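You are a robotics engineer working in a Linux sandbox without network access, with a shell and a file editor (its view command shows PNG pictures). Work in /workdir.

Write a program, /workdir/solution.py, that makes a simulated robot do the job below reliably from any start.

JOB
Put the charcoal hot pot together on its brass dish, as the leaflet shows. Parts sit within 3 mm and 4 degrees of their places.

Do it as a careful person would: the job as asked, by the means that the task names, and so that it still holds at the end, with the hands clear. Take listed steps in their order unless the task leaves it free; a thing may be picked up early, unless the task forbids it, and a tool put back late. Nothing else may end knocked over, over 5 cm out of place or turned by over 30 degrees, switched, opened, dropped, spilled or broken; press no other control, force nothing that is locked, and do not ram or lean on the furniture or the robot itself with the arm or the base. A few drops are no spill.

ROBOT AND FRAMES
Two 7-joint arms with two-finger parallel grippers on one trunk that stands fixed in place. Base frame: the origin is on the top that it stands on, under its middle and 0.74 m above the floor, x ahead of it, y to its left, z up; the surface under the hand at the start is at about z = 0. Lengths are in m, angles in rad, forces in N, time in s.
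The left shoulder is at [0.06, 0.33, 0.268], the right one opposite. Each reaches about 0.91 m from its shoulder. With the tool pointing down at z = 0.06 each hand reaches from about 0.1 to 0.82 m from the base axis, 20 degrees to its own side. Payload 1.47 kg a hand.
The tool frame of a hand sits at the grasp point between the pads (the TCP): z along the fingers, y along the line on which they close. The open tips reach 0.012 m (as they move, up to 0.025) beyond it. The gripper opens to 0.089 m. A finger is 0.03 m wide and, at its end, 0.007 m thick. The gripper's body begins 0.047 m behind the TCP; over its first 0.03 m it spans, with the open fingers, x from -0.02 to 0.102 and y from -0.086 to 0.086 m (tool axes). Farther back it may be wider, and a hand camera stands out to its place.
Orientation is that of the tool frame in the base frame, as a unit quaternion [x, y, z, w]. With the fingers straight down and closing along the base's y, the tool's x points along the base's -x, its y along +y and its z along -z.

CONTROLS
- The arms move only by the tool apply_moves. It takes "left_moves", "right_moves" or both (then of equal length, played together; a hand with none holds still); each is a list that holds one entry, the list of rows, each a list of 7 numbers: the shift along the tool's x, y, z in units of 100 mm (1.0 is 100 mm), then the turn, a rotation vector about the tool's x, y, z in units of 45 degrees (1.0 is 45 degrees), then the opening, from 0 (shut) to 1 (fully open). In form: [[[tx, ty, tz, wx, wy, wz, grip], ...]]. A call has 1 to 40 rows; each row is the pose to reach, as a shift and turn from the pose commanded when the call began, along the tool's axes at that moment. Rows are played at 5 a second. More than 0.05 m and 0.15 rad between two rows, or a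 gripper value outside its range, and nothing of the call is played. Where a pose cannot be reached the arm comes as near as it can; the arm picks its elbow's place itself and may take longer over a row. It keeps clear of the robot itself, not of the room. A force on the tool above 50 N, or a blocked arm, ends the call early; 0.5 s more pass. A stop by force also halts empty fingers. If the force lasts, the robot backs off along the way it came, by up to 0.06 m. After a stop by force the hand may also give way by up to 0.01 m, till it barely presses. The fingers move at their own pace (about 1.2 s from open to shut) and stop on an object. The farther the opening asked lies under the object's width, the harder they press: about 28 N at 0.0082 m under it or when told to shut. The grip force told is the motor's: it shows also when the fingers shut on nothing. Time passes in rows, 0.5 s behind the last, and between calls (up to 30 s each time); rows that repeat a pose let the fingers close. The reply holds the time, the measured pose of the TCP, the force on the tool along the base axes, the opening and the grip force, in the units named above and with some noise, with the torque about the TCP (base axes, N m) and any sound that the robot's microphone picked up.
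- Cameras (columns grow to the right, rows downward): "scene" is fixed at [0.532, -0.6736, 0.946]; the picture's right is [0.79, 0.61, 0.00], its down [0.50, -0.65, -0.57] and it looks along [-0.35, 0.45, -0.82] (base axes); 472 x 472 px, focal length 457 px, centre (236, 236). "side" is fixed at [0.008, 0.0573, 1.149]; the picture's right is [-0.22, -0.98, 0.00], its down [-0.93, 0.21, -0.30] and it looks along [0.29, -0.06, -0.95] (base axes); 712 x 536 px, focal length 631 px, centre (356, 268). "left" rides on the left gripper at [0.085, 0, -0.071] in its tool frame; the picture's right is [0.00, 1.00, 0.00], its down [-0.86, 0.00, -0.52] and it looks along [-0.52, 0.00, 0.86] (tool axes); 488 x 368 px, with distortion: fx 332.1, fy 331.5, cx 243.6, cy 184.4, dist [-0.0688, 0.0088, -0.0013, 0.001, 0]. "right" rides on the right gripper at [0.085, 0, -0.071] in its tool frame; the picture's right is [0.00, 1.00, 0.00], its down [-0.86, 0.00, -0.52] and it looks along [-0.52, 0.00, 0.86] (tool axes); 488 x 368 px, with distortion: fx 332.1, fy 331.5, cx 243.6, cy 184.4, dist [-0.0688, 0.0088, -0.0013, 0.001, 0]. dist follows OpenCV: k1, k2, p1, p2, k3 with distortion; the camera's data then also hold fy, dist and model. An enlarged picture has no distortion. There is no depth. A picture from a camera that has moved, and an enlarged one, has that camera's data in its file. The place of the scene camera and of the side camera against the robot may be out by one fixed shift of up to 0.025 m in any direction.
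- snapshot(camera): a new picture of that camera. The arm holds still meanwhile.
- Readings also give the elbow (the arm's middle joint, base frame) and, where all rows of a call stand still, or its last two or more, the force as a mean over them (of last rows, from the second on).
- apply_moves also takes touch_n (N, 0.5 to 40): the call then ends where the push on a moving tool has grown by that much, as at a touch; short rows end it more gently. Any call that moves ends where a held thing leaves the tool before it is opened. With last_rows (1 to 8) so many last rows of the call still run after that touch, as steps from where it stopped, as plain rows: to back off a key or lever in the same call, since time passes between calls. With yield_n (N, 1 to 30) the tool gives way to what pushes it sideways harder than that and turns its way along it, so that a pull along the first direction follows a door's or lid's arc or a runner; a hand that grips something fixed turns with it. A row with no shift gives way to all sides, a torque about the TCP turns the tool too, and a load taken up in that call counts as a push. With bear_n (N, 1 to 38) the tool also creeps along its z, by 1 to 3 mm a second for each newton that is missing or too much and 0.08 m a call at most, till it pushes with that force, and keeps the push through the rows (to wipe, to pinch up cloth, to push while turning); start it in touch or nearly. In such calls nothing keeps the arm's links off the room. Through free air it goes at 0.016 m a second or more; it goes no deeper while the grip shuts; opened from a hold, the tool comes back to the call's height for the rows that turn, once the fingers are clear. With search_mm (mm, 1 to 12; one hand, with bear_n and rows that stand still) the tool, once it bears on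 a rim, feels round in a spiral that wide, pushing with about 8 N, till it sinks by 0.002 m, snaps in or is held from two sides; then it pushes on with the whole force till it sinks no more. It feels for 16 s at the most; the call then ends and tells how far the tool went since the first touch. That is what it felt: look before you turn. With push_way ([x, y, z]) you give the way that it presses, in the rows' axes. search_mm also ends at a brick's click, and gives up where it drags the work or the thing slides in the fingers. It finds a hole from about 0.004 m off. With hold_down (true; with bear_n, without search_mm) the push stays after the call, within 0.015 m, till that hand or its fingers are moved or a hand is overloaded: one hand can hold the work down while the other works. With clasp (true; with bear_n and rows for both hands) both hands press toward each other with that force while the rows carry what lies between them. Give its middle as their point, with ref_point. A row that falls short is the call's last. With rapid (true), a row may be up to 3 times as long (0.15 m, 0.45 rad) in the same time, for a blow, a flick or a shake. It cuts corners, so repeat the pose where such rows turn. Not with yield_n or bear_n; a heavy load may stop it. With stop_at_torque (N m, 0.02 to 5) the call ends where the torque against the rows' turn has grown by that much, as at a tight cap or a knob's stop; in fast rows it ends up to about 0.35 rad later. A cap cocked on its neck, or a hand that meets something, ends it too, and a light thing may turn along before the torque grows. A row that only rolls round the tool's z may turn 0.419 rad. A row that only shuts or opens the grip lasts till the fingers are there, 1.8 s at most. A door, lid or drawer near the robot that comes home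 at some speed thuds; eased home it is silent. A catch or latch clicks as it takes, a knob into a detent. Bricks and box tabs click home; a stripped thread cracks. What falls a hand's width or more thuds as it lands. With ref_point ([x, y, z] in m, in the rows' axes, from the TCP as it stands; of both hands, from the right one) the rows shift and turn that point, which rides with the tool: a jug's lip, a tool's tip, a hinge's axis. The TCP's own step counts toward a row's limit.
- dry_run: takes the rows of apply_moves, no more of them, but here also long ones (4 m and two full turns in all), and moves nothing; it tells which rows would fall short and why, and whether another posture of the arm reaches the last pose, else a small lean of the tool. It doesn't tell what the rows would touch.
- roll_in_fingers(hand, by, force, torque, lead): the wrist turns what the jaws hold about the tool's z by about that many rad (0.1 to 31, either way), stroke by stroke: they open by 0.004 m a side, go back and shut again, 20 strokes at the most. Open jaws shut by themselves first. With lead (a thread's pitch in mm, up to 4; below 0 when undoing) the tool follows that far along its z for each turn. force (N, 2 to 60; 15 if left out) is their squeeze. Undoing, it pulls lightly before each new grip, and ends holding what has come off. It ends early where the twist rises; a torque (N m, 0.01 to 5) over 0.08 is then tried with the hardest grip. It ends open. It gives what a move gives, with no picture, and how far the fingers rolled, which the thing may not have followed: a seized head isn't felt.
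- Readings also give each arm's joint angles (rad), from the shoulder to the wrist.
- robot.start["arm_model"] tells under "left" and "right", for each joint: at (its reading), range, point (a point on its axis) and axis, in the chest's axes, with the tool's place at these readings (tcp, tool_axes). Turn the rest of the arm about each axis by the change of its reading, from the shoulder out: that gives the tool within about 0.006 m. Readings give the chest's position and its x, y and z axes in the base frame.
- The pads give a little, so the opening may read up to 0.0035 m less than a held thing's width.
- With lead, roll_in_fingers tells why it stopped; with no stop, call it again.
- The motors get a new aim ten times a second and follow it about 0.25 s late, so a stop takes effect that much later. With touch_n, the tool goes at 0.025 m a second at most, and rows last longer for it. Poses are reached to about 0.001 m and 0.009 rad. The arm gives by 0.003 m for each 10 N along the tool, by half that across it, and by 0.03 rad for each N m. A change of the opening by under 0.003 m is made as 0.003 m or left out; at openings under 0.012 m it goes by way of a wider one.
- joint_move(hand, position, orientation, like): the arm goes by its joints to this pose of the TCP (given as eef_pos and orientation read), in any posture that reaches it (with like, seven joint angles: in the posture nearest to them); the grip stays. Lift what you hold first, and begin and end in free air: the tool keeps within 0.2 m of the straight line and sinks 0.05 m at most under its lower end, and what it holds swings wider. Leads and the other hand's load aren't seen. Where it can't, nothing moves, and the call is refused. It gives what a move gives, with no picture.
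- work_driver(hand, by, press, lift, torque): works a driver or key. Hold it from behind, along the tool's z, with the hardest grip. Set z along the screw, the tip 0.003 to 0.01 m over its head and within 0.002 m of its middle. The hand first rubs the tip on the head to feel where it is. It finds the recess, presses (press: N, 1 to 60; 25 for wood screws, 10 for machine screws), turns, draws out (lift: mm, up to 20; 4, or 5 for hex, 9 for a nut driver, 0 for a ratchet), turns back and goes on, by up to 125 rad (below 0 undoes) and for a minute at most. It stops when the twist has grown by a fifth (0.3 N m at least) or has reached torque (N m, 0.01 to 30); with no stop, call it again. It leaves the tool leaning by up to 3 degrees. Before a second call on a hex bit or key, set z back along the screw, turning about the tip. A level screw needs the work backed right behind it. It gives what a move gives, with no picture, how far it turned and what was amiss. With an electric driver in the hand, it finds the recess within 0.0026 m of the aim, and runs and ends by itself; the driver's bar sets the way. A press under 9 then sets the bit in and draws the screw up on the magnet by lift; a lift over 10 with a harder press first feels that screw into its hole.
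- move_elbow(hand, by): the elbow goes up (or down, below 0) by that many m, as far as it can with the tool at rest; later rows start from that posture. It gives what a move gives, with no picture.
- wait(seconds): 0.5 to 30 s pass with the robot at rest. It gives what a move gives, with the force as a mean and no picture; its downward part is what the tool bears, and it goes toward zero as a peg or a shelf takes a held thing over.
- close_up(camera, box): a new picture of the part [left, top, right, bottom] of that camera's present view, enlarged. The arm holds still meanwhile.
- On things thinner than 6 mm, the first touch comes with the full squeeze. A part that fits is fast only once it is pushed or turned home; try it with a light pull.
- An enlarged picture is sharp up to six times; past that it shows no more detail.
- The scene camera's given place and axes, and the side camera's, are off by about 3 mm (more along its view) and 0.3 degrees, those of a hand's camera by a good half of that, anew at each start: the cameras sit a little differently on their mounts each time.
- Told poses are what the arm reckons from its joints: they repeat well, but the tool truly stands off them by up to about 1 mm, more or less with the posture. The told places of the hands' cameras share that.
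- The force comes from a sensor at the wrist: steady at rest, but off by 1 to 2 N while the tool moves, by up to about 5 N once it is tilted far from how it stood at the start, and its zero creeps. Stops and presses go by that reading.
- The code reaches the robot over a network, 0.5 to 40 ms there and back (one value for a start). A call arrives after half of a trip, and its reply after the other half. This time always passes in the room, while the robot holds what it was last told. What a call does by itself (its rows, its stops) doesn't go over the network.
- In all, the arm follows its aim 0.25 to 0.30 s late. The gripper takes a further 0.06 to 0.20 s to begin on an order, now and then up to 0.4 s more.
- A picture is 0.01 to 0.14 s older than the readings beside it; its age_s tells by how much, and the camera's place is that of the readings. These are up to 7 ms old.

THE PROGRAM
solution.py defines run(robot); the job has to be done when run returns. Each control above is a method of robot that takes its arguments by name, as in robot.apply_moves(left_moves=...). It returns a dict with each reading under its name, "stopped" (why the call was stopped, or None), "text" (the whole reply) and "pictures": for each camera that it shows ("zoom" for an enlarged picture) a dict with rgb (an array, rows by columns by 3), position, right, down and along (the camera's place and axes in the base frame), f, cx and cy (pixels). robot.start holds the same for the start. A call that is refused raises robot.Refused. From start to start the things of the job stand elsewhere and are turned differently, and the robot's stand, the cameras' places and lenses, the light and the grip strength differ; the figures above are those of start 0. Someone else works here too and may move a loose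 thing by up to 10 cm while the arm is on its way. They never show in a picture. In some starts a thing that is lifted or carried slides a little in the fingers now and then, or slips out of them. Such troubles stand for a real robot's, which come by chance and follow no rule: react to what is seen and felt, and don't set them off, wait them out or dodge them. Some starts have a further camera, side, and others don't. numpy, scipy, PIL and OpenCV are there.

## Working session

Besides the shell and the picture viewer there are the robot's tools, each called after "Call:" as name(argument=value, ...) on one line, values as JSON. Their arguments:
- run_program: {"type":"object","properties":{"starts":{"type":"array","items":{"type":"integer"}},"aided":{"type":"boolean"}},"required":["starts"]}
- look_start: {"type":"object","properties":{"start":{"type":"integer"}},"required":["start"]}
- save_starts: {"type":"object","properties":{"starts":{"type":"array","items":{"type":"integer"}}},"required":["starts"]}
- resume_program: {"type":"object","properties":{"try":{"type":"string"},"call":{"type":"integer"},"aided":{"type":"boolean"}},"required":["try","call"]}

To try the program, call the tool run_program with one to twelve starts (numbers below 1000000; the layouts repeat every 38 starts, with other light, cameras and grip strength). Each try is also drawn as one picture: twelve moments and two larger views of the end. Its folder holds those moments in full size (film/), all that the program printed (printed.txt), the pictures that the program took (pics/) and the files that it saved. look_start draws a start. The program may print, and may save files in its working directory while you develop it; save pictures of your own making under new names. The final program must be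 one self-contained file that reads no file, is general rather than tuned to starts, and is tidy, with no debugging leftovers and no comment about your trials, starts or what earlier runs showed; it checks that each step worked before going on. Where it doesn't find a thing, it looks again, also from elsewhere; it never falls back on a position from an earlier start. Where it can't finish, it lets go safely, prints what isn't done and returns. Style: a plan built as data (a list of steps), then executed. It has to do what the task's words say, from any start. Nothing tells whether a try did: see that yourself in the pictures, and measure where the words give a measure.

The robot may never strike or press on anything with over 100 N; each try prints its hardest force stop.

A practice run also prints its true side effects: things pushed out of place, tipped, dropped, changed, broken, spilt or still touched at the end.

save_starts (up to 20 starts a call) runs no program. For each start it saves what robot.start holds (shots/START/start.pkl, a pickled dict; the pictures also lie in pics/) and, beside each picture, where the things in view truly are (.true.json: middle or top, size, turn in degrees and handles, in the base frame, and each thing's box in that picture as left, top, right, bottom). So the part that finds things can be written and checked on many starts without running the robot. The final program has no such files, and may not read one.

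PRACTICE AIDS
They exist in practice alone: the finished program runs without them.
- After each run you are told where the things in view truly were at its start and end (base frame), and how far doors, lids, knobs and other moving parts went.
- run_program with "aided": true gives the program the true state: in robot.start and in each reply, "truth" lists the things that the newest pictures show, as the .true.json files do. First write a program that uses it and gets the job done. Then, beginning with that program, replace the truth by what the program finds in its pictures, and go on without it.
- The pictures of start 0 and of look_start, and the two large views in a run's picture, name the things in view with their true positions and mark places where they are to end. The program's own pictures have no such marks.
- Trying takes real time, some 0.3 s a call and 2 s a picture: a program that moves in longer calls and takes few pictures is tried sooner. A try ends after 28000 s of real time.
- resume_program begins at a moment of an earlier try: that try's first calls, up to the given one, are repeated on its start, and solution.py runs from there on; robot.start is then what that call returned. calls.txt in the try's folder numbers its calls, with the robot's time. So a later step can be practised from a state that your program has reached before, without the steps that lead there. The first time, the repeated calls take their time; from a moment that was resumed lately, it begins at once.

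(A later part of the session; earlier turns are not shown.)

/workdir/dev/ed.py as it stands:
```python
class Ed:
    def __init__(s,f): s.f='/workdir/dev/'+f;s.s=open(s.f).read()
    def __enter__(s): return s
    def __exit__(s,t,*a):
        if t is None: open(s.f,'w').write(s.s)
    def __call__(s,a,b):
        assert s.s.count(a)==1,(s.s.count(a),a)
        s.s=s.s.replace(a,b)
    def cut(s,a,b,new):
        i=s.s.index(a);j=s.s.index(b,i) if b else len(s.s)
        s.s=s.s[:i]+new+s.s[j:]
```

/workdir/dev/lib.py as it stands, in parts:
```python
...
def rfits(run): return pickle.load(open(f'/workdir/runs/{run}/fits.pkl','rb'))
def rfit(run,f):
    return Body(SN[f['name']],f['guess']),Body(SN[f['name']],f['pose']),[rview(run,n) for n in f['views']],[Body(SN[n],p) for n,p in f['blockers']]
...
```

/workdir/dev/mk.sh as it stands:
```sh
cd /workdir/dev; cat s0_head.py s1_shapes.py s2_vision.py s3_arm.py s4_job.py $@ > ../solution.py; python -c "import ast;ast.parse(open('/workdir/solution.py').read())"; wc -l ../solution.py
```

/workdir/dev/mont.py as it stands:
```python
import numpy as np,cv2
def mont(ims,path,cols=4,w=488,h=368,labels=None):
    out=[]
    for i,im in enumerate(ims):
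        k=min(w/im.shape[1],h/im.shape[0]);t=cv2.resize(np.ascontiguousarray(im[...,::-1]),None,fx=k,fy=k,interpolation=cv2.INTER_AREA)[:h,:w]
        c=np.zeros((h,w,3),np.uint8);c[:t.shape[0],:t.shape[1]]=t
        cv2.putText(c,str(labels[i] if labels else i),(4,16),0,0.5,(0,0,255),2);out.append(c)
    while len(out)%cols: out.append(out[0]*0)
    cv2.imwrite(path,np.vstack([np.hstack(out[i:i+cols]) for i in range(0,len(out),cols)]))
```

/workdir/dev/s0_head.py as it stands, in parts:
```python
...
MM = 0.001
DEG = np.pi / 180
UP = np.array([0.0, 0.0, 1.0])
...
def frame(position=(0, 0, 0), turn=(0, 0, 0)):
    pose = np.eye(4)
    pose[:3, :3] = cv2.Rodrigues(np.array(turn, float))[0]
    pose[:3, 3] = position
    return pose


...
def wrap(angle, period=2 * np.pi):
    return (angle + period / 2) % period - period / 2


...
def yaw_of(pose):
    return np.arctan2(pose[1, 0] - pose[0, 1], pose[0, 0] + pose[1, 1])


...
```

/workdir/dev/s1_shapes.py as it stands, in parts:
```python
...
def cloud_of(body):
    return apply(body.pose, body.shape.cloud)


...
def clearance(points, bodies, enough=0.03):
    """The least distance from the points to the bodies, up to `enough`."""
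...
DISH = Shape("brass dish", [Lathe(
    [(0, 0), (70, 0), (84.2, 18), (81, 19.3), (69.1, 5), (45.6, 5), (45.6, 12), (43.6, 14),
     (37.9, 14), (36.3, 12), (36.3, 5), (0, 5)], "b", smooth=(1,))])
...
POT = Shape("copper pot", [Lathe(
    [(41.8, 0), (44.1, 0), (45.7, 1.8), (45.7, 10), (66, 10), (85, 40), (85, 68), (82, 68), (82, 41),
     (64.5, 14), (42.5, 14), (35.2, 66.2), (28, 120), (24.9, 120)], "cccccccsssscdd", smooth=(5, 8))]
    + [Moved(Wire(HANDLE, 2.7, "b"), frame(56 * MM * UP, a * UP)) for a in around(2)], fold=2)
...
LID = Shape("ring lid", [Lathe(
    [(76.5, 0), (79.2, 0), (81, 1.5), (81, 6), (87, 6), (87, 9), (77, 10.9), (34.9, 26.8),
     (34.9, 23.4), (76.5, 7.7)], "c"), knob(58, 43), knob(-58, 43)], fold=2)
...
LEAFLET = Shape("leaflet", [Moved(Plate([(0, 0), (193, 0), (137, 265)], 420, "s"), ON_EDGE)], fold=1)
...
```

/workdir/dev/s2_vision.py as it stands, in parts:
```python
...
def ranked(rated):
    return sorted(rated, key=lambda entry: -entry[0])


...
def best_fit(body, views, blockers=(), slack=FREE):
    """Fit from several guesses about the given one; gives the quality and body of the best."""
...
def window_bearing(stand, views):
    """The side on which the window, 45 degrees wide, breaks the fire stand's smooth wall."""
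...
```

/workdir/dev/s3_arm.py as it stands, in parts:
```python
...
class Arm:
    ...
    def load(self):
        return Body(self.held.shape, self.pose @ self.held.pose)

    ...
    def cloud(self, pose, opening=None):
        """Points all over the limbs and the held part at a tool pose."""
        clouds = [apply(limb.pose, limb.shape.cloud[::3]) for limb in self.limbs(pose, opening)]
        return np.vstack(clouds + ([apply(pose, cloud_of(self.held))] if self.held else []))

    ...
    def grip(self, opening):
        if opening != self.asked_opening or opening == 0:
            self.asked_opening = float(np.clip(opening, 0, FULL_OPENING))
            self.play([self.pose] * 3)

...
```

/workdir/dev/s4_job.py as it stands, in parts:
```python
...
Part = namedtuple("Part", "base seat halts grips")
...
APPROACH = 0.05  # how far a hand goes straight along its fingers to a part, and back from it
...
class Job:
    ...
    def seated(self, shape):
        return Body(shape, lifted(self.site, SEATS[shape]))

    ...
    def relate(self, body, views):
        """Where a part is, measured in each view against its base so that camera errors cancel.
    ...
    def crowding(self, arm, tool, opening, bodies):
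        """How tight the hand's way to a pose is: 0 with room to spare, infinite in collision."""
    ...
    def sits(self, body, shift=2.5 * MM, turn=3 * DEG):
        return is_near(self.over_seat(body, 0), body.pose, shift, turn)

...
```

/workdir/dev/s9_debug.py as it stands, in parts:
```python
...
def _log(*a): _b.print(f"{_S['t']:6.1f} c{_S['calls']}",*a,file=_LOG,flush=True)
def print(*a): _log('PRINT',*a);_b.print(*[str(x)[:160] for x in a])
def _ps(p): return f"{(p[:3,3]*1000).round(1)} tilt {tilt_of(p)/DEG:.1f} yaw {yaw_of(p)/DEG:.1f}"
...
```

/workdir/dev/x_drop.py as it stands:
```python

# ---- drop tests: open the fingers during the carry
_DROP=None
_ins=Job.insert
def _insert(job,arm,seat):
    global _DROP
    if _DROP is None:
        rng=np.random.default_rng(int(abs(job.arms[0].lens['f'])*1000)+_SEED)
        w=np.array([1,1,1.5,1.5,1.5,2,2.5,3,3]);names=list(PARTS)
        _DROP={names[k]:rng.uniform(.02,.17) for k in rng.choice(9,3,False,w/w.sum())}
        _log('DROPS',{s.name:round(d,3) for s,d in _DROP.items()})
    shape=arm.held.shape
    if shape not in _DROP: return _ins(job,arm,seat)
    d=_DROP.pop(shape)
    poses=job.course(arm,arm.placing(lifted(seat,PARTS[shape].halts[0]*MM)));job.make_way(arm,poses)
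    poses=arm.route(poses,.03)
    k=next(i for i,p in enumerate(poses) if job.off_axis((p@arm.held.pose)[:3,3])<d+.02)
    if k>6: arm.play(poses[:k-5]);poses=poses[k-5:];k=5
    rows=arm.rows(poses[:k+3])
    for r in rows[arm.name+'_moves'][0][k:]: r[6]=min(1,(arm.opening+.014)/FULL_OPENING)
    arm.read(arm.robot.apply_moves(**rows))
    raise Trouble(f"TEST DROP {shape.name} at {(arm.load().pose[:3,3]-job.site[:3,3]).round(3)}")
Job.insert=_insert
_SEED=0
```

```bash
cd /workdir/dev && cat s1_shapes.py; cat x7.py x8.py lib.py
```

```text
# ---------------------------------------------------------------- shapes (given in mm)

COLOURS = "bcds"  # brass, copper, dark, steel


class Outline:
    """A table of the signed distance to a polygon."""
    CELL = 0.25 * MM

    def __init__(self, corners):
        self.low = corners.min(0) - 30 * MM
        self.size = ((corners.max(0) + 30 * MM - self.low) / self.CELL).astype(int)
        inside = np.zeros(self.size[::-1], np.uint8)
        cells = np.round((corners - self.low) / self.CELL * 16).astype(np.int32)
        cv2.fillPoly(inside, [cells], 1, shift=4)
        self.table = self.CELL * (cv2.distanceTransform(1 - inside, cv2.DIST_L2, 5)
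                                  - cv2.distanceTransform(inside, cv2.DIST_L2, 5) + inside)

    def distance(self, a, b):
        i, j = (a - self.low[0]) / self.CELL + 0.5, (b - self.low[1]) / self.CELL + 0.5
        column, row = np.clip(i, 0, self.size[0] - 1), np.clip(j, 0, self.size[1] - 1)
        beyond = np.maximum(np.abs(i - column), np.abs(j - row)) * self.CELL
        return self.table[row.astype(int), column.astype(int)] + beyond


def ring(radius, z, step=3 * MM):
    """Samples of a level circle, as rows of point and tangent."""
    a = around(int(np.clip(2 * np.pi * radius / step, 12, 108)))
    return np.c_[radius * np.cos(a), radius * np.sin(a), z + 0 * a, -np.sin(a), np.cos(a), 0 * a]


def line(start, end, step=3 * MM):
    count = max(1, round(length(end - start) / step))
    share = (np.arange(count)[:, None] + 0.5) / count
    return np.c_[start + share * (end - start), np.tile(unit(end - start), (count, 1))]


def loop(corners):
    return np.vstack([line(a, b) for a, b in zip(corners, np.roll(corners, -1, 0))])


def moved_edges(pose, edges):
    return np.c_[apply(pose, edges[:, :3]), edges[:, 3:] @ pose[:3, :3].T]


class Lathe:
    """A profile (r, z) turned about the z axis; smooth corners show no edge."""

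    def __init__(self, profile, colours, smooth=()):
        corners = np.array(profile) * MM
        self.sides = list(zip(corners, np.roll(corners, -1, 0)))
        on_axis = corners[0, 0] == 0
        self.outline = Outline(np.vstack([corners, corners[::-1] * (-1, 1)]) if on_axis else corners)
        self.edges = np.vstack([ring(r, z) for k, (r, z) in enumerate(corners) if r and k not in smooth])
        skin = [(ring(r, z, 5 * MM)[:, :3], COLOURS.index(colour))
                for (a, b), colour in zip(self.sides, itertools.cycle(colours))
                for r, z in line(a, b, 4 * MM)[:, :2] if r > 0]
        self.skin = np.vstack([points for points, _ in skin])
        self.colours = np.concatenate([[colour] * len(points) for points, colour in skin])

    def distance(self, points):
        x, y = points[..., 0], points[..., 1]
        return self.outline.distance(np.sqrt(x * x + y * y), points[..., 2])

    def contours(self, eye):
        """The lines along which the outer walls turn away from the eye."""
        for (r0, z0), (r1, z1) in self.sides:
            if z1 - z0 > 3 * MM:
                cosine = (r0 + (r1 - r0) * (eye[2] - z0) / (z1 - z0)) / max(length(eye[:2]), 1e-9)
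                for side in (-1, 1) if abs(cosine) < 1 else ():
                    out = heading(bearing(eye) + side * np.arccos(cosine))
                    yield line(r0 * out + z0 * UP, r1 * out + z1 * UP)


class Plate:
    """A polygon in the x-y plane, with a thickness."""

    def __init__(self, polygon, thickness, colour):
        corners = np.array(polygon) * MM
        self.half = thickness * MM / 2
        self.outline = Outline(corners)
        low, high = (np.c_[corners, np.full(len(corners), z)] for z in (-self.half, self.half))
        posts = [line(a, b) for a, b in zip(low, high)] if thickness > 8 else []
        self.edges = np.vstack([loop(low), loop(high)] + posts)
        (x0, y0), (x1, y1) = corners.min(0), corners.max(0)
        grid = np.mgrid[x0:x1:4 * MM, y0:y1:4 * MM, 0:1].reshape(3, -1).T
        grid = grid[self.outline.distance(grid[:, 0], grid[:, 1]) < -MM]
        walls = [loop(low)[:, :3] + rise for rise in line(0 * UP, 2 * self.half * UP, 5 * MM)[:, :3]]
        self.skin = np.vstack([grid - self.half * UP, grid + self.half * UP] + walls)
        self.colours = np.full(len(self.skin), COLOURS.index(colour))

    def distance(self, points):
        return np.maximum(self.outline.distance(points[..., 0], points[..., 1]),
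                          np.abs(points[..., 2]) - self.half)

    def contours(self, eye):
        return ()


class Wire:
    """A round wire bent along a polygon in the x-y plane."""

    def __init__(self, polygon, radius, colour):
        corners = np.array(polygon) * MM
        self.radius, self.outline = radius * MM, Outline(corners)
        self.core = loop(np.c_[corners, np.zeros(len(corners))])
        self.edges, self.skin = np.zeros((0, 6)), self.core[:, :3] + self.radius * UP
        self.colours = np.full(len(self.skin), COLOURS.index(colour))

    def distance(self, points):
        return np.hypot(self.outline.distance(points[..., 0], points[..., 1]), points[..., 2]) - self.radius

    def contours(self, eye):
        across = self.radius * unit(np.cross(self.core[:, 3:], eye - self.core[:, :3]))
        return [self.core + side * np.c_[across, 0 * across] for side in (-1, 1)]


class Moved:
    """A solid at a pose."""

    def __init__(self, solid, pose):
        self.solid, self.pose, self.into = solid, pose, inverse(pose)
        self.edges, self.skin = moved_edges(pose, solid.edges), apply(pose, solid.skin)
        self.colours = solid.colours

    def distance(self, points):
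        return self.solid.distance(apply(self.into, points))

    def contours(self, eye):
        return [moved_edges(self.pose, edges) for edges in self.solid.contours(apply(self.into, eye))]


class Shape:
    """A rigid union of solids. It looks the same in `fold` turns about z (0: in all)."""

    def __init__(self, name, solids, marks=(), fold=0):
        self.name, self.solids, self.fold = name, solids, fold
        self.edges = np.vstack([solid.edges for solid in solids] + list(marks))
        self.skin = np.vstack([solid.skin for solid in solids])
        self.colours = np.concatenate([solid.colours for solid in solids])
        self.cloud = np.vstack([self.edges[:, :3], self.skin[::3]])
        low, high = self.cloud.min(0), self.cloud.max(0)
        self.middle = (low[2] + high[2]) / 2 * UP
        self.height = high[2]
        self.radius = length(self.cloud[:, :2]).max()
        self.bound = length(self.cloud - self.middle).max()

    def distance(self, points):
        return np.minimum.reduce([solid.distance(points) for solid in self.solids])

    def hides(self, points, eye):
        """Which points have this shape between them and the eye (all in its own frame)."""
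        rays = unit(eye - points)
        along = ((self.middle - points) * rays).sum(1)
        half = np.sqrt(np.maximum(self.bound ** 2 - length(self.middle - points) ** 2 + along ** 2, 0))
        gone = np.maximum(along - half, 0.7 * MM)
        end = np.minimum(along + half, length(eye - points))
        hidden = np.zeros(len(points), bool)
        active = np.flatnonzero(gone < end)
        while len(active):
            steps = gone[active, None] + np.arange(6) * 1.2 * MM
            gaps = self.distance(points[active, None] + steps[..., None] * rays[active, None])
            hidden[active] = gaps.min(1) < -0.2 * MM
            gone[active] = steps[:, -1] + np.maximum(gaps[:, -1], 1.2 * MM)
            active = active[~hidden[active] & (gone[active] < end[active])]
        return hidden

    def lines_from(self, eye):
        return np.vstack([self.edges] + [lines for solid in self.solids for lines in solid.contours(eye)])

    def edges_from(self, eye):
        edges = self.lines_from(eye)
        return edges[~self.hides(edges[:, :3], eye)]

    def skin_from(self, eye):
        """Up to 120 points of the surface that face the eye, and their colours."""
        facing = self.distance(self.skin + 3 * MM * unit(eye - self.skin))
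        picked = np.flatnonzero(facing >= min(1.2 * MM, np.quantile(facing, 0.9)))
        picked = picked[::len(picked) // 120 + 1]
        picked = picked[~self.hides(self.skin[picked], eye)]
        return self.skin[picked], self.colours[picked]


Body = namedtuple("Body", "shape pose")


def middle_of(body):
    return apply(body.pose, body.shape.middle)


def cloud_of(body):
    return apply(body.pose, body.shape.cloud)


def nudged(body, step):
    """The body, shifted and turned about its middle by a step of six numbers."""
    middle = middle_of(body)
    return Body(body.shape, frame(middle + step[:3], step[3:]) @ frame(-middle) @ body.pose)


def turned_over(body):
    return nudged(body, np.r_[0, 0, 0, np.pi * body.pose[:3, 1]])


def step_between(body, other):
    return np.r_[middle_of(other) - middle_of(body), turn_of(other.pose @ inverse(body.pose))]


def clearance(points, bodies, enough=0.03):
    """The least distance from the points to the bodies, up to `enough`."""
    for shape, pose in bodies:
        near = points[length(points - apply(pose, shape.middle)) < shape.bound + enough]
        if len(near):
            enough = min(enough, shape.distance(apply(inverse(pose), near)).min())
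    return enough


def skyline(points, bodies, margin):
    """The height of the bodies under the points, or less than `margin` beside them."""
    def cells(cloud):
        return tuple(np.clip(cloud[..., k] / (5 * MM) + 250, 0, 499).astype(int) for k in (0, 1))

    heights, width = np.zeros((500, 500), np.float32), 2 * round(margin / (5 * MM)) + 1
    for cloud in map(cloud_of, bodies):
        np.maximum.at(heights, cells(cloud), cloud[:, 2])
    return cv2.dilate(heights, cv2.getStructuringElement(cv2.MORPH_ELLIPSE, (width, width)))[cells(points)]


def knob(x, top):
    profile = [(0, -22), (6.2, -22), (8.9, -7.7), (8.5, -2), (0, 0)]
    return Moved(Lathe(profile, "d", smooth=(1, 2)), frame((x * MM, 0, top * MM)))


ON_EDGE = frame(turn=(np.pi / 2, 0, 0))  # puts a plate's polygon into the x-z plane
ACROSS = spun(np.pi / 2) @ ON_EDGE  # and into the y-z plane
SLOT = loop(np.array([(17, -2, 6), (38, -2, 6), (38, 2, 6), (17, 2, 6)]) * MM)
HANDLE = [(81, 17.4), (99, 15.2), (103.1, 10.5), (103.1, -10.5), (99, -15.2), (81, -17.4), (83, 0)]
FIN = [(44.5, 0), (63, 0), (80, 24), (80, 46), (42, 46), (41.5, 28)]

DISH = Shape("brass dish", [Lathe(
    [(0, 0), (70, 0), (84.2, 18), (81, 19.3), (69.1, 5), (45.6, 5), (45.6, 12), (43.6, 14),
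     (37.9, 14), (36.3, 12), (36.3, 5), (0, 5)], "b", smooth=(1,))])
PAN = Shape("ash pan", [Lathe(
    [(0, 0), (34.3, 0), (35.5, 1.2), (35.5, 26), (32.5, 26), (32.5, 4), (0, 4)], "s", smooth=(5,))])
STAND = Shape("fire stand", [Lathe(
    [(46.5, 0), (50.5, 0), (50.5, 62), (46.4, 62), (46.4, 40), (38, 40), (38, 36), (46.5, 36)], "b")])
GRATE = Shape("iron grate", [Lathe(
    [(0, 0), (43.8, 0), (45, 1.2), (45, 6), (6.1, 6), (6.1, 28), (4.5, 30), (0, 30)], "d")],
    marks=[moved_edges(spun(a), SLOT) for a in around(12)], fold=12)
BRIQUETTE = Shape("charcoal briquette", [Moved(
    Plate([23.5 * heading(a + np.pi / 2)[:2] for a in around(6)], 40, "d"), frame(20 * MM * UP))],
    marks=[ring(7 * MM, 0), ring(7 * MM, 40 * MM)], fold=6)
POT = Shape("copper pot", [Lathe(
    [(41.8, 0), (44.1, 0), (45.7, 1.8), (45.7, 10), (66, 10), (85, 40), (85, 68), (82, 68), (82, 41),
     (64.5, 14), (42.5, 14), (35.2, 66.2), (28, 120), (24.9, 120)], "cccccccsssscdd", smooth=(5, 8))]
    + [Moved(Wire(HANDLE, 2.7, "b"), frame(56 * MM * UP, a * UP)) for a in around(2)], fold=2)
DIVIDER = Shape("broth divider", [Lathe([(39.9, 28), (43.4, 28), (43.4, 46), (39.9, 46)], "s")]
                + [Moved(Plate(FIN, 3, "s"), spun(a) @ ACROSS) for a in around(3)], fold=3)
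LID = Shape("ring lid", [Lathe(
    [(76.5, 0), (79.2, 0), (81, 1.5), (81, 6), (87, 6), (87, 9), (77, 10.9), (34.9, 26.8),
     (34.9, 23.4), (76.5, 7.7)], "c"), knob(58, 43), knob(-58, 43)], fold=2)
PIPE = Shape("chimney pipe", [Lathe(
    [(21, 0), (23, 0), (24, 1.2), (24, 12), (28.5, 12), (24.1, 52), (21, 52)], "b")])
CAP = Shape("damper cap", [Lathe(
    [(0, 0), (19, 0), (20.2, 1.2), (20.2, 7), (27, 7), (27, 9), (6.6, 13), (0, 13)], "c"), knob(0, 33)])

LEAFLET = Shape("leaflet", [Moved(Plate([(0, 0), (193, 0), (137, 265)], 420, "s"), ON_EDGE)], fold=1)

# The gripper. A finger's origin is at the tip of its pad, which faces -y.
FULL_OPENING = 0.089
FINGER = Shape("finger", [Moved(Plate(polygon, width, "d"), ACROSS) for polygon, width in (
    ([(0, 0), (7, 0), (7, -44), (0, -44)], 30),
    ([(7, -9), (13.5, -9), (13.5, -44), (7, -44)], 17),
    ([(3, -44), (17, -44), (21, -52), (10, -66), (0, -66)], 27),
    ([(21, -52), (41, -72), (41, -84), (10, -84), (10, -66)], 18))])
PALM = Shape("palm", [Moved(Plate(polygon, width, "s"), ON_EDGE) for polygon, width in (
    ([(-20, -44), (20, -44), (28, -62), (38, -130), (45, -150), (45, -230), (-45, -230),
      (-45, -150), (-38, -130), (-28, -62)], 100),
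    ([(-54, -76), (-30, -76), (-30, -130), (-54, -130)], 34),
    ([(30, -108), (70, -80), (66, -70), (90, -56), (108, -90), (84, -106), (30, -128)], 28))])
LINK = Shape("link of an arm", [Lathe([(0, -60), (52, -60), (52, 150), (0, 150)], "s")])


def tip_reach(opening):
    """How far the fingertips stand beyond the TCP; the fingers swing on links."""
    return np.sqrt(0.055 ** 2 - (opening / 2 - 0.009) ** 2) - 0.030


def fingers(tool, opening):
    pad = frame((0, opening / 2, tip_reach(opening)))
    return [Body(FINGER, tool @ spun(side) @ pad) for side in (0, np.pi)]


from lib import *
Arm.can_follow=lambda *a:True
for run,call,pos in(('020_start10',423,(.533,-.043)),('020_start1',None,(.722,.358)),('020_start15',None,(.72,.337))):
    call=call or int([l for l in open(f'/workdir/runs/{run}/log.txt') if 'STEP fit the chimney' in l][0].split()[1][1:])
    job=rjob(run,call);arm=job.arms[0];job.wall=cloud_of(job.loose[LEAFLET])[:,0].max()+.01
    for d in (0,.3,np.pi):
        p=spun(d)@frame(turn=(96*DEG,0,0))@frame(-PIPE.middle);p=frame((*pos,0))@lifted(p,-apply(p,PIPE.cloud)[:,2].min());t=time.time()
        spot=job.site[:3,3]+(-.04,.27,0)
        c=job.choose_grasp(arm,Body(PIPE,p),PARTS[PIPE].grips,lambda g:resting_poses(PIPE,g,spot))
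        print(run,round(job.wall,3),f'g{PARTS[PIPE].grips.index(c[0])} {tilt_of(p@c[1]@FLIP)/DEG:.0f}/{tilt_of(c[2]@c[1]@FLIP)/DEG:.0f}->{tilt_of(c[2])/DEG:.0f} {time.time()-t:.0f}s' if c else 'none')
run='020_start10';F=[f for f in rfits(run) if f['name']=='chimney pipe' and f['q']>.45][-1]
g,b,vs,bl=rfit(run,F);print(F['q'],best_fit(turned_over(b),vs,bl)[0])
# does turning over ever win for a part that stands upright?
for run in('019_start0','019_start20'):
  for F in rfits(run):
    if len(F['views'])==2 and F['name']!='hot pot':
        g,b,vs,bl=rfit(run,F);print(F['name'].split()[-1],round(F['q'],2),round(best_fit(turned_over(b),vs,bl)[0],2),len(showing(b,vs,bl)),end='; ')
from lib import *
from collections import Counter
for run,call,pos in(('020_start10',423,(.533,-.043)),('020_start15',None,(.72,.337))):
    call=call or int([l for l in open(f'/workdir/runs/{run}/log.txt') if 'STEP fit the chimney' in l][0].split()[1][1:])
    job=rjob(run,call);arm=job.arms[0];job.wall=cloud_of(job.loose[LEAFLET])[:,0].max()+.01
    p=frame(turn=(96*DEG,0,0))@frame(-PIPE.middle);p=frame((*pos,0))@lifted(p,-apply(p,PIPE.cloud)[:,2].min());body=Body(PIPE,p)
    grip=PARTS[PIPE].grips[2];others=job.bodies(but=PIPE);C=Counter();spot=job.site[:3,3]+(-.04,.27,0)
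    for g,odd in grip.options(0):
        tool=p@g
        if tilt_of(tool@FLIP)>LEAN: continue
        if arm.strain(tool)==np.inf: C['strain']+=1;continue
        if clearance(cloud_of(body),arm.limbs(tool,grip.opening),MM)<.3*MM: C['self']+=1;continue
        if job.crowding(arm,tool,grip.opening,others)==np.inf: C['crowd']+=1;continue
        C['ok']+=1;G=g
    print(C,[(b.shape.name,middle_of(b).round(2)) for b in job.loose.values()])
    if C['ok']: print(sorted({(round(tilt_of(q)/DEG),job.crowding(arm,q@G,.059,others)<9) for q in resting_poses(PIPE,G,spot) if arm.strain(q@G)<9}))
import os
os.environ['OMP_NUM_THREADS']=os.environ['OPENBLAS_NUM_THREADS']='1'
for _f in ('s0_head','s1_shapes','s2_vision','s3_arm','s4_job'):
    if os.path.exists(f'/workdir/dev/{_f}.py'): exec(compile(open(f'/workdir/dev/{_f}.py').read(),f'/workdir/dev/{_f}.py','exec'))
import pickle,glob,time,sys,json
from mont import mont
TN={'brass dish':DISH,'ash pan':PAN,'brass fire stand':STAND,'iron grate':GRATE,'charcoal briquette':BRIQUETTE,'copper hot pot':POT,'broth divider':DIVIDER,'copper ring lid':LID,'chimney pipe':PIPE,'damper cap':CAP}
NT={v:k for k,v in TN.items()}
def mkview(d): return View(d['picture'],d['pose'],d['tool'],d['opening'])
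def err(body,t):
    c=min((apply(body.pose@spun(a),body.shape.middle+[0,0.0183*(body.shape is DIVIDER),0]) for a in around(3)),key=lambda c:length(c-t['centre']))
    f=body.shape.fold
    return ((c-t['centre'])*1000).round(1),round(tilt_of(body.pose)/DEG-t['tilt'],1),round(wrap(bearing(body.pose[:3,0])/DEG-t['yaw'],360/f),1) if f else 0
def draw(view,bodies,blockers=()):
    im=view.rgb.copy()
    for b in bodies:
        e=view.edges_of(b,blockers)
        if len(e)==0: continue
        e=moved_edges(b.pose,e);w=view.match(e,1)[2]
        for (x,y),q in zip(view.project(e[:,:3]),w): im[int(round(y)),int(round(x))]=(0,255,0) if q>.3 else (0,60,255)
    return im
def oldview(d,key='zoom',w=0.089):
    tool=np.eye(4);tool[:3,:3]=d['R'];tool[:3,3]=d['p']
    return View(d[key],camera_pose(d[key]),tool,d.get('w',w))
def tbody(t):
    s=TN[t['name']];pose=frame(t['centre'],(0,0,t['yaw']*DEG))@frame(-s.middle-[0,0.0183*(s is DIVIDER),0])
    return Body(s,pose)
def tr(d,name=None):
    T=d['truth'];name=name or d['name']
    if isinstance(T,dict): return T if T.get('name')==name else T.get(name)
    return next((t for t in T if t['name']==name),None)
SN={s.name:s for s in [*NT,PALM,FINGER,LINK,LEAFLET]}
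def rview(run,n):
    d=pickle.load(open(f'/workdir/runs/{run}/v{n:03d}.pkl','rb'))
    return View(dict(rgb=cv2.imdecode(d['png'],1),f=d['f'],cx=d['c'][0],cy=d['c'][1]),d['pose'],d['tool'],d['opening'])
def rfits(run): return pickle.load(open(f'/workdir/runs/{run}/fits.pkl','rb'))
def rfit(run,f):
    return Body(SN[f['name']],f['guess']),Body(SN[f['name']],f['pose']),[rview(run,n) for n in f['views']],[Body(SN[n],p) for n,p in f['blockers']]
def draw(view,bodies,blockers=()):
    im=view.rgb.copy()
    for b in bodies:
        e=view.edges_of(b,blockers)
        if len(e)==0: continue
        e=moved_edges(b.pose,e);w=view.match(e,1)[2]
        for (x,y),q in zip(np.round(view.project(e[:,:3])-.5).astype(int),w): im[y:y+2,x:x+2]=(0,255,0) if q>.3 else (0,60,255)
    return im
SN['hot pot']=DISH
def rjob(run,call):
    n=int(run.split('start')[1])
    class R: start=pickle.load(open(f'/workdir/shots/{n%38}/start.pkl','rb'))
    job=Job(R());s=pickle.load(open(f'/workdir/runs/{run}/state{call}.pkl','rb'))
    job.site=s['site'];job.built=[SN[n] for n in s['built']];job.loose={SN[n]:Body(SN[n],p) for n,p in s['loose']}
    return job
```

```bash
cd /workdir/dev && mkdir -p bak021 && cp s?_*.py bak021/ && python - <<'E'
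from ed import Ed
with Ed('s4_job.py') as e:
    e("LID: Part(POT, 119, (70, 16, -0.3),","LID: Part(POT, 119, (70, 16, 1.8),")
    e("""                for ease, goal in ends[:6]:
                    ease -= cost + self.crowding(arm, goal @ grasp, grip.width + 7 * MM, others)
                    choices = ranked(choices + [(ease, grip, grasp, goal)]) if ease > -np.inf else choices
""","""                rated = ((ease - cost - self.crowding(arm, goal @ grasp, grip.width + 7 * MM, others),
                          grip, grasp, goal) for ease, goal in ends if ease > -np.inf)
                free = (choice for choice in rated if choice[0] > -np.inf)
                choices = ranked([*choices, *itertools.islice(free, 6)])
""")
    e("""        points = arm.cloud(tool, opening)
        points = np.vstack([points - share * APPROACH * tool[:3, 2] for share in (0, 0.5, 1)])
        room = min(clearance(points, bodies, 0.02), self.wall - points[:, 0].max())
        height = points[:, 2].min()
        if room < MM or height < 4 * MM:
""","""        points = arm.cloud(tool, opening)
        points = np.vstack([points - share * APPROACH * tool[:3, 2] for share in (0, 0.5, 1)])
        room = min(clearance(points, bodies, 0.02), self.wall - points[:, 0].max())
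        height = points[:, 2].min()
        if room < MM or height < 4 * MM:
""")
E
sed -i '/^run=.020_start10.;F=/,$d' x7.py; time python x7.py
```

```text
020_start10 0.754 g2 12/50->40 11s
020_start10 0.754 g2 31/50->41 6s
020_start10 0.754 g2 12/50->41 5s
020_start1 0.755 none
020_start1 0.755 none
020_start1 0.755 none
020_start15 0.744 g2 55/49->40 1s
020_start15 0.744 g2 21/50->40 2s
020_start15 0.744 g2 55/50->41 1s
real	0m28.642s
user	0m28.528s
sys	0m0.068s
```

```bash
cd /workdir/dev && sed -i "s/(('020_start10',423,(.533,-.043)),('020_start15',None,(.72,.337)))/(('020_start1',None,(.722,.358)),('020_start15',None,(.72,.337)))/" x8.py && time python x8.py; python - <<'E'
import pickle
for n in (1,15,0,10):
    s=pickle.load(open(f'/workdir/shots/{n}/start.pkl','rb'));print(s['arm_model']['left']['point'][0],s['chest position'])
E
```

```text
Counter({'strain': 292, 'crowd': 60}) [('leaflet', array([0.55, 0.11, 0.13])), ('damper cap', array([ 0.32, -0.05,  0.03])), ('chimney pipe', array([0.49, 0.3 , 0.04]))]
Counter({'strain': 289, 'crowd': 61, 'ok': 2}) [('leaflet', array([ 0.54, -0.07,  0.13])), ('damper cap', array([ 0.45, -0.23,  0.03])), ('chimney pipe', array([0.49, 0.11, 0.04]))]
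[(25, False), (40, False), (40, np.True_), (57, True), (83, True)]
[0.06, 0.33, 0.0] [0.0002, 0.0001, 0.2679]
[0.06, 0.33, 0.0] [0.0, 0.0, 0.2681]
[0.06, 0.33, 0.0] [0.0002, 0.0, 0.268]
[0.06, 0.33, 0.0] [-0.0001, -0.0001, 0.268]
real	0m1.278s
user	0m1.185s
sys	0m0.084s
```

```bash
cd /workdir/dev && python - <<'E'
from ed import Ed
with Ed('s2_vision.py') as e:
    e("""    strides = [stride for stride in np.diag([5 * MM] * 3 + [0.15] * 3)[:5] if (stride < slack).all()]
""","""    strides = np.diag([5 * MM, 5 * MM, 5 * MM, 0.15, 0.15, 0.045])[:6 if body.shape.fold else 5]
    strides = [stride for stride in strides if (stride < slack).all()]
""")
with Ed('s4_job.py') as e:
    e("""        self.built = []
        self.loose = {}
""","""        self.window = 0.0  # the site's yaw, going by the fire stand's window
        self.built = []
        self.loose = {}
""")
    e("""                self.built = self.built or [DISH]
""","""                self.window += turn
                self.built = self.built or [DISH]
""")
    e("""        self.site = frame(self.site[:3, 3], (window_bearing(stand, views) + np.pi / 2) * UP)
""","""        self.window = window_bearing(stand, views) + np.pi / 2
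        self.site = frame(self.site[:3, 3], self.window * UP)
""")
    e("""                    return frame(seen.pose[:3, 3] * (1, 1, 0), yaw_of(seen.pose) * UP)
""","""                    yaw = yaw_of(seen.pose) if shape.fold else self.window
                    return frame(seen.pose[:3, 3] * (1, 1, 0), yaw * UP)
""")
    e("""        self.site = (sites + [self.site])[0]
""","""        self.site = mean_pose(sites or [self.site])
""")
    e("""            self.review(LID, views)

    def review(self, shape, views):
        \"\"\"Check that a fitted part has not been jolted off its seat; if it has, go back to it.\"\"\"
        body = self.relate(self.seated(shape), views)
        if body and self.sits(body, 2.8 * MM, 3.7 * DEG):
            return
        while shape in self.built:
""","""            self.review(LID, views)
        if abs(wrap(yaw_of(self.site) - self.window, np.pi)) > 3.5 * DEG:
            self.go_back_to(POT)

    def review(self, shape, views):
        \"\"\"Check that a fitted part has not been jolted off its seat.\"\"\"
        body = self.relate(self.seated(shape), views)
        if not (body and self.sits(body, 2.8 * MM, 3.7 * DEG)):
            self.go_back_to(shape)

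    def go_back_to(self, shape):
        \"\"\"Take off what stands on a part that has to be fitted again.\"\"\"
        while shape in self.built:
""")
with Ed('s0_head.py') as e:
    e("""def is_near(pose, other, shift, turn):""","""def mean_pose(poses):
    poses = np.array(poses)
    return frame(poses[:, :3, 3].mean(0), Rotation.from_matrix(poses[:, :3, :3]).mean().as_rotvec())


def is_near(pose, other, shift, turn):""")
with Ed('s9_debug.py') as e:
    e("for a,c in zip(job.arms,s['cam']): a.camera_error=c","""for a,c in zip(job.arms,s['cam']): a.camera_error=c
        job.window=s.get('window',yaw_of(job.site))
        if LEAFLET in job.loose: job.wall=cloud_of(job.loose[LEAFLET])[:,0].max()+.01""")
    e("_p.dump(dict(site=job.site,","_p.dump(dict(site=job.site,window=job.window,")
    e("_log(' DONE',p.name,'site',_ps(job.site))","_log(' DONE',p.name,'site',_ps(job.site),'window',round(wrap(job.window)/DEG,1))")
with Ed('x_drop.py') as e:
    e("int(abs(job.arms[0].lens['f'])*1000)+_SEED","int(job.arms[0].lens['rgb'].sum())+_SEED")
E
grep -h -E "DONE (copper|broth|ring|chimney|damper|charcoal)" /workdir/runs/019_start{0,2,5,6,8,11}/log.txt /workdir/runs/020_start10/log.txt | awk '{print $4,$5,$NF}' | paste - - - - - - ; for r in 019_start{0,2,5,6,8,11} 020_start10; do grep TRUE /workdir/runs/$r/log.txt | tail -1 | cut -c1-400; done
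```

```text
charcoal briquette -56.0	copper pot -56.0	broth divider -55.7	ring lid -56.0	chimney pipe -56.2	damper cap -55.9
charcoal briquette -127.5	copper pot -127.5	broth divider -126.8	ring lid -127.7	chimney pipe -127.6	damper cap -127.7
charcoal briquette 4.0	copper pot 4.0	broth divider 4.8	ring lid 4.2	chimney pipe 4.0	damper cap 4.0
charcoal briquette 83.5	copper pot 83.5	broth divider 83.9	ring lid 85.1	chimney pipe 85.1	damper cap 85.0
charcoal briquette 124.0	copper pot 124.0	broth divider 123.9	ring lid 124.0	chimney pipe 123.9	damper cap 123.8
charcoal briquette 130.5	copper pot 130.5	broth divider 130.9	ring lid 130.7	chimney pipe 130.9	damper cap 130.7
charcoal briquette 64.0	copper pot 64.0	broth divider 63.7	ring lid 65.6		
 773.5 c426  TRUE dish[0, 0, 10]y5t0 pan[-1, -1, 18]y163t0 stand[0, 0, 36]y-56t0 grate[0, 0, 60]y34t0 briquette[-1, -1, 71]y-56t0 pot[0, 0, 117]y-56t0 divider[15, 9, 94]y-56t0 lid[2, 1, 141]y123t0 pipe[0, 0, 191]y163t0 cap[0, 0, 227]y175t0
 933.7 c496  TRUE dish[0, 0, 10]y5t0 pan[0, 0, 18]y-166t0 stand[0, -1, 36]y-127t0 grate[0, -1, 60]y53t0 briquette[0, 0, 71]y52t0 pot[0, 0, 117]y53t0 divider[1, 18, 94]y-7t0 lid[1, 0, 141]y-128t0 pipe[0, 0, 191]y-27t0 cap[0, 0, 227]y39t0
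 775.7 c428  TRUE dish[0, 0, 10]y155t0 pan[-1, -1, 18]y85t0 stand[0, -1, 36]y4t0 grate[1, -1, 60]y-56t0 briquette[1, -1, 71]y-115t0 pot[1, 1, 117]y-176t0 divider[-1, 19, 94]y4t0 lid[0, 1, 141]y-175t0 pipe[0, 0, 191]y-6t0 cap[0, 0, 227]y-55t0
 798.9 c433  TRUE dish[0, 0, 10]y-88t0 pan[0, 0, 18]y-124t0 stand[1, 0, 36]y84t0 grate[1, 0, 60]y-67t0 briquette[1, -1, 71]y-157t0 pot[1, -1, 117]y-95t0 divider[9, -17, 94]y-156t0 lid[0, -2, 141]y-96t0 pipe[1, -1, 191]y120t0 cap[1, -2, 227]y-177t0
 776.6 c433  TRUE dish[0, 0, 10]y-71t0 pan[1, 0, 18]y88t0 stand[0, -1, 36]y124t0 grate[0, -1, 60]y-56t0 briquette[0, -1, 71]y-57t0 pot[0, -1, 117]y-56t0 divider[18, -9, 94]y-116t0 lid[1, -1, 141]y124t0 pipe[1, 0, 191]y-116t0 cap[1, 0, 227]y-90t0
 722.1 c392  TRUE dish[0, 0, 10]y-72t0 pan[0, 0, 18]y-4t0 stand[1, 0, 36]y130t0 grate[1, 0, 60]y10t0 briquette[2, 0, 71]y71t0 pot[2, 0, 117]y-49t0 divider[-1, 19, 94]y11t0 lid[1, 0, 141]y131t0 pipe[2, 0, 191]y-71t0 cap[2, -1, 227]y-152t0
1492.0 c789  TRUE dish[0, 0, 10]y-114t0 pan[0, 0, 18]y-146t0 stand[2, 0, 36]y64t0 grate[1, 0, 60]y-26t0 briquette[2, 0, 71]y65t0 pot[3, 1, 117]y68t0 divider[19, 11, 94]y-54t0 lid[1, 0, 141]y66t0
```

```bash
cd /workdir/dev && cat > x9.py <<'E'
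from lib import *
for run in ('020_start10','019_start6','019_start2'):
    F=[f for f in rfits(run) if f['name']=='copper pot' and len(f['views'])==1 and f['slack'][3]<.01]
    out=[]
    for f in F[-26:]:
        g,b,vs,bl=rfit(run,f);q,n=best_fit(g,vs,bl,f['slack'])
        out.append(f"v{f['views'][0]} {yaw_of(g.pose)/DEG:.1f}>{yaw_of(b.pose)/DEG:.1f}/{yaw_of(n.pose)/DEG:.1f} q{q:.2f}")
    print(run,'; '.join(out))
E
time python x9.py
```

```text
020_start10 v110 63.6>64.1/64.1 q0.80; v111 63.9>63.7/63.7 q0.76; v112 63.9>64.1/64.1 q0.77; v113 63.7>63.7/63.7 q0.76; v118 63.7>63.7/63.7 q0.71; v119 63.7>64.3/64.4 q0.80; v120 63.7>63.8/63.8 q0.69; v121 63.7>64.4/64.4 q0.79; v122 63.8>63.8/63.8 q0.70; v123 63.8>64.3/64.3 q0.78; v124 63.8>65.6/68.1 q0.68; v125 63.8>68.5/68.5 q0.68; v142 65.5>68.2/68.2 q0.67; v143 65.5>68.6/68.6 q0.69; v151 65.6>68.4/68.4 q0.67; v152 65.6>68.5/68.5 q0.69; v160 65.6>68.3/68.3 q0.67; v161 65.6>68.6/68.6 q0.68; v169 65.6>68.4/68.4 q0.66; v170 65.6>68.5/68.5 q0.69; v178 65.5>68.3/68.3 q0.68; v179 65.5>68.5/68.5 q0.68; v187 65.5>68.3/68.3 q0.67; v188 65.5>68.5/68.5 q0.69; v196 65.5>68.3/68.3 q0.66; v197 65.5>68.6/68.6 q0.68
019_start6 v75 150.7>150.7/150.7 q0.81; v83 83.5>83.8/83.8 q0.78; v88 83.8>83.8/83.8 q0.72; v89 83.8>83.8/83.8 q0.75; v90 83.8>83.8/83.8 q0.73; v91 83.8>83.9/83.9 q0.72; v92 83.8>83.9/83.9 q0.75; v93 83.8>83.7/83.7 q0.68; v94 83.9>83.9/83.9 q0.77; v95 83.9>83.8/83.8 q0.71; v96 83.9>83.9/83.9 q0.77; v101 83.9>83.9/83.9 q0.74; v102 83.9>83.9/83.9 q0.71; v103 83.9>83.9/83.8 q0.73; v104 83.9>83.9/83.9 q0.77; v105 83.9>83.9/83.9 q0.71; v106 83.9>84.0/84.0 q0.72; v107 83.9>85.1/85.1 q0.67; v108 83.9>85.0/85.0 q0.62; v116 84.4>85.1/85.1 q0.57; v117 84.4>84.9/84.9 q0.57; v125 84.3>85.0/85.0 q0.52; v126 84.3>85.0/85.0 q0.50
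019_start2 v67 -4.5>-4.6/-4.6 q0.71; v76 6.3>6.5/6.5 q0.69; v86 -127.5>-126.9/-126.9 q0.66; v91 -126.9>-126.9/-126.9 q0.67; v100 -126.9>-126.9/-126.9 q0.65; v101 -126.9>-126.8/-126.9 q0.72; v102 -126.9>-126.9/-126.9 q0.65; v103 -126.9>-126.8/-126.8 q0.73; v104 -126.9>-126.7/-126.7 q0.67; v105 -126.9>-126.3/-126.3 q0.71; v106 -126.7>-126.8/-126.8 q0.63; v107 -126.7>-126.7/-126.7 q0.59; v108 -126.8>-126.8/-126.8 q0.62; v113 -126.8>-126.8/-126.8 q0.59; v114 -126.8>-126.1/-126.1 q0.67; v115 -126.8>-126.7/-126.8 q0.59; v116 -126.8>-126.1/-126.1 q0.72; v117 -126.7>-126.8/-126.8 q0.57; v118 -126.7>-126.0/-126.0 q0.61; v119 -126.8>-127.7/-127.7 q0.54; v120 -126.8>-127.4/-127.4 q0.56; v128 -127.6>-127.6/-127.6 q0.46; v129 -127.6>-127.9/-127.9 q0.54; v137 -127.6>-127.7/-127.6 q0.45; v138 -127.6>-128.0/-128.0 q0.51
real	0m46.323s
user	0m46.168s
sys	0m0.108s
```

```bash
cd /workdir/dev && sed -i 's/w=np.array(\[1,1,1.5,1.5,1.5,2,2.5,3,3\])/w=np.array([2,2,.3,2,2.5,2.5,2.5,1,.7])/; s/rng.choice(9,3,False/rng.choice(9,2,False/' x_drop.py && (timeout 500 python t4.py 0 2 | tail -8); sh mk.sh s9_debug.py x_drop.py
```

```text
0 [ 0.39 -0.05] 13 rows 1894 arm gap 34 ['cal:strainl4'] 13
2 [ 0.28 -0.16] 13 rows 1858 arm gap 44 ['cal:strainr6'] 12
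1787 ../solution.py
```

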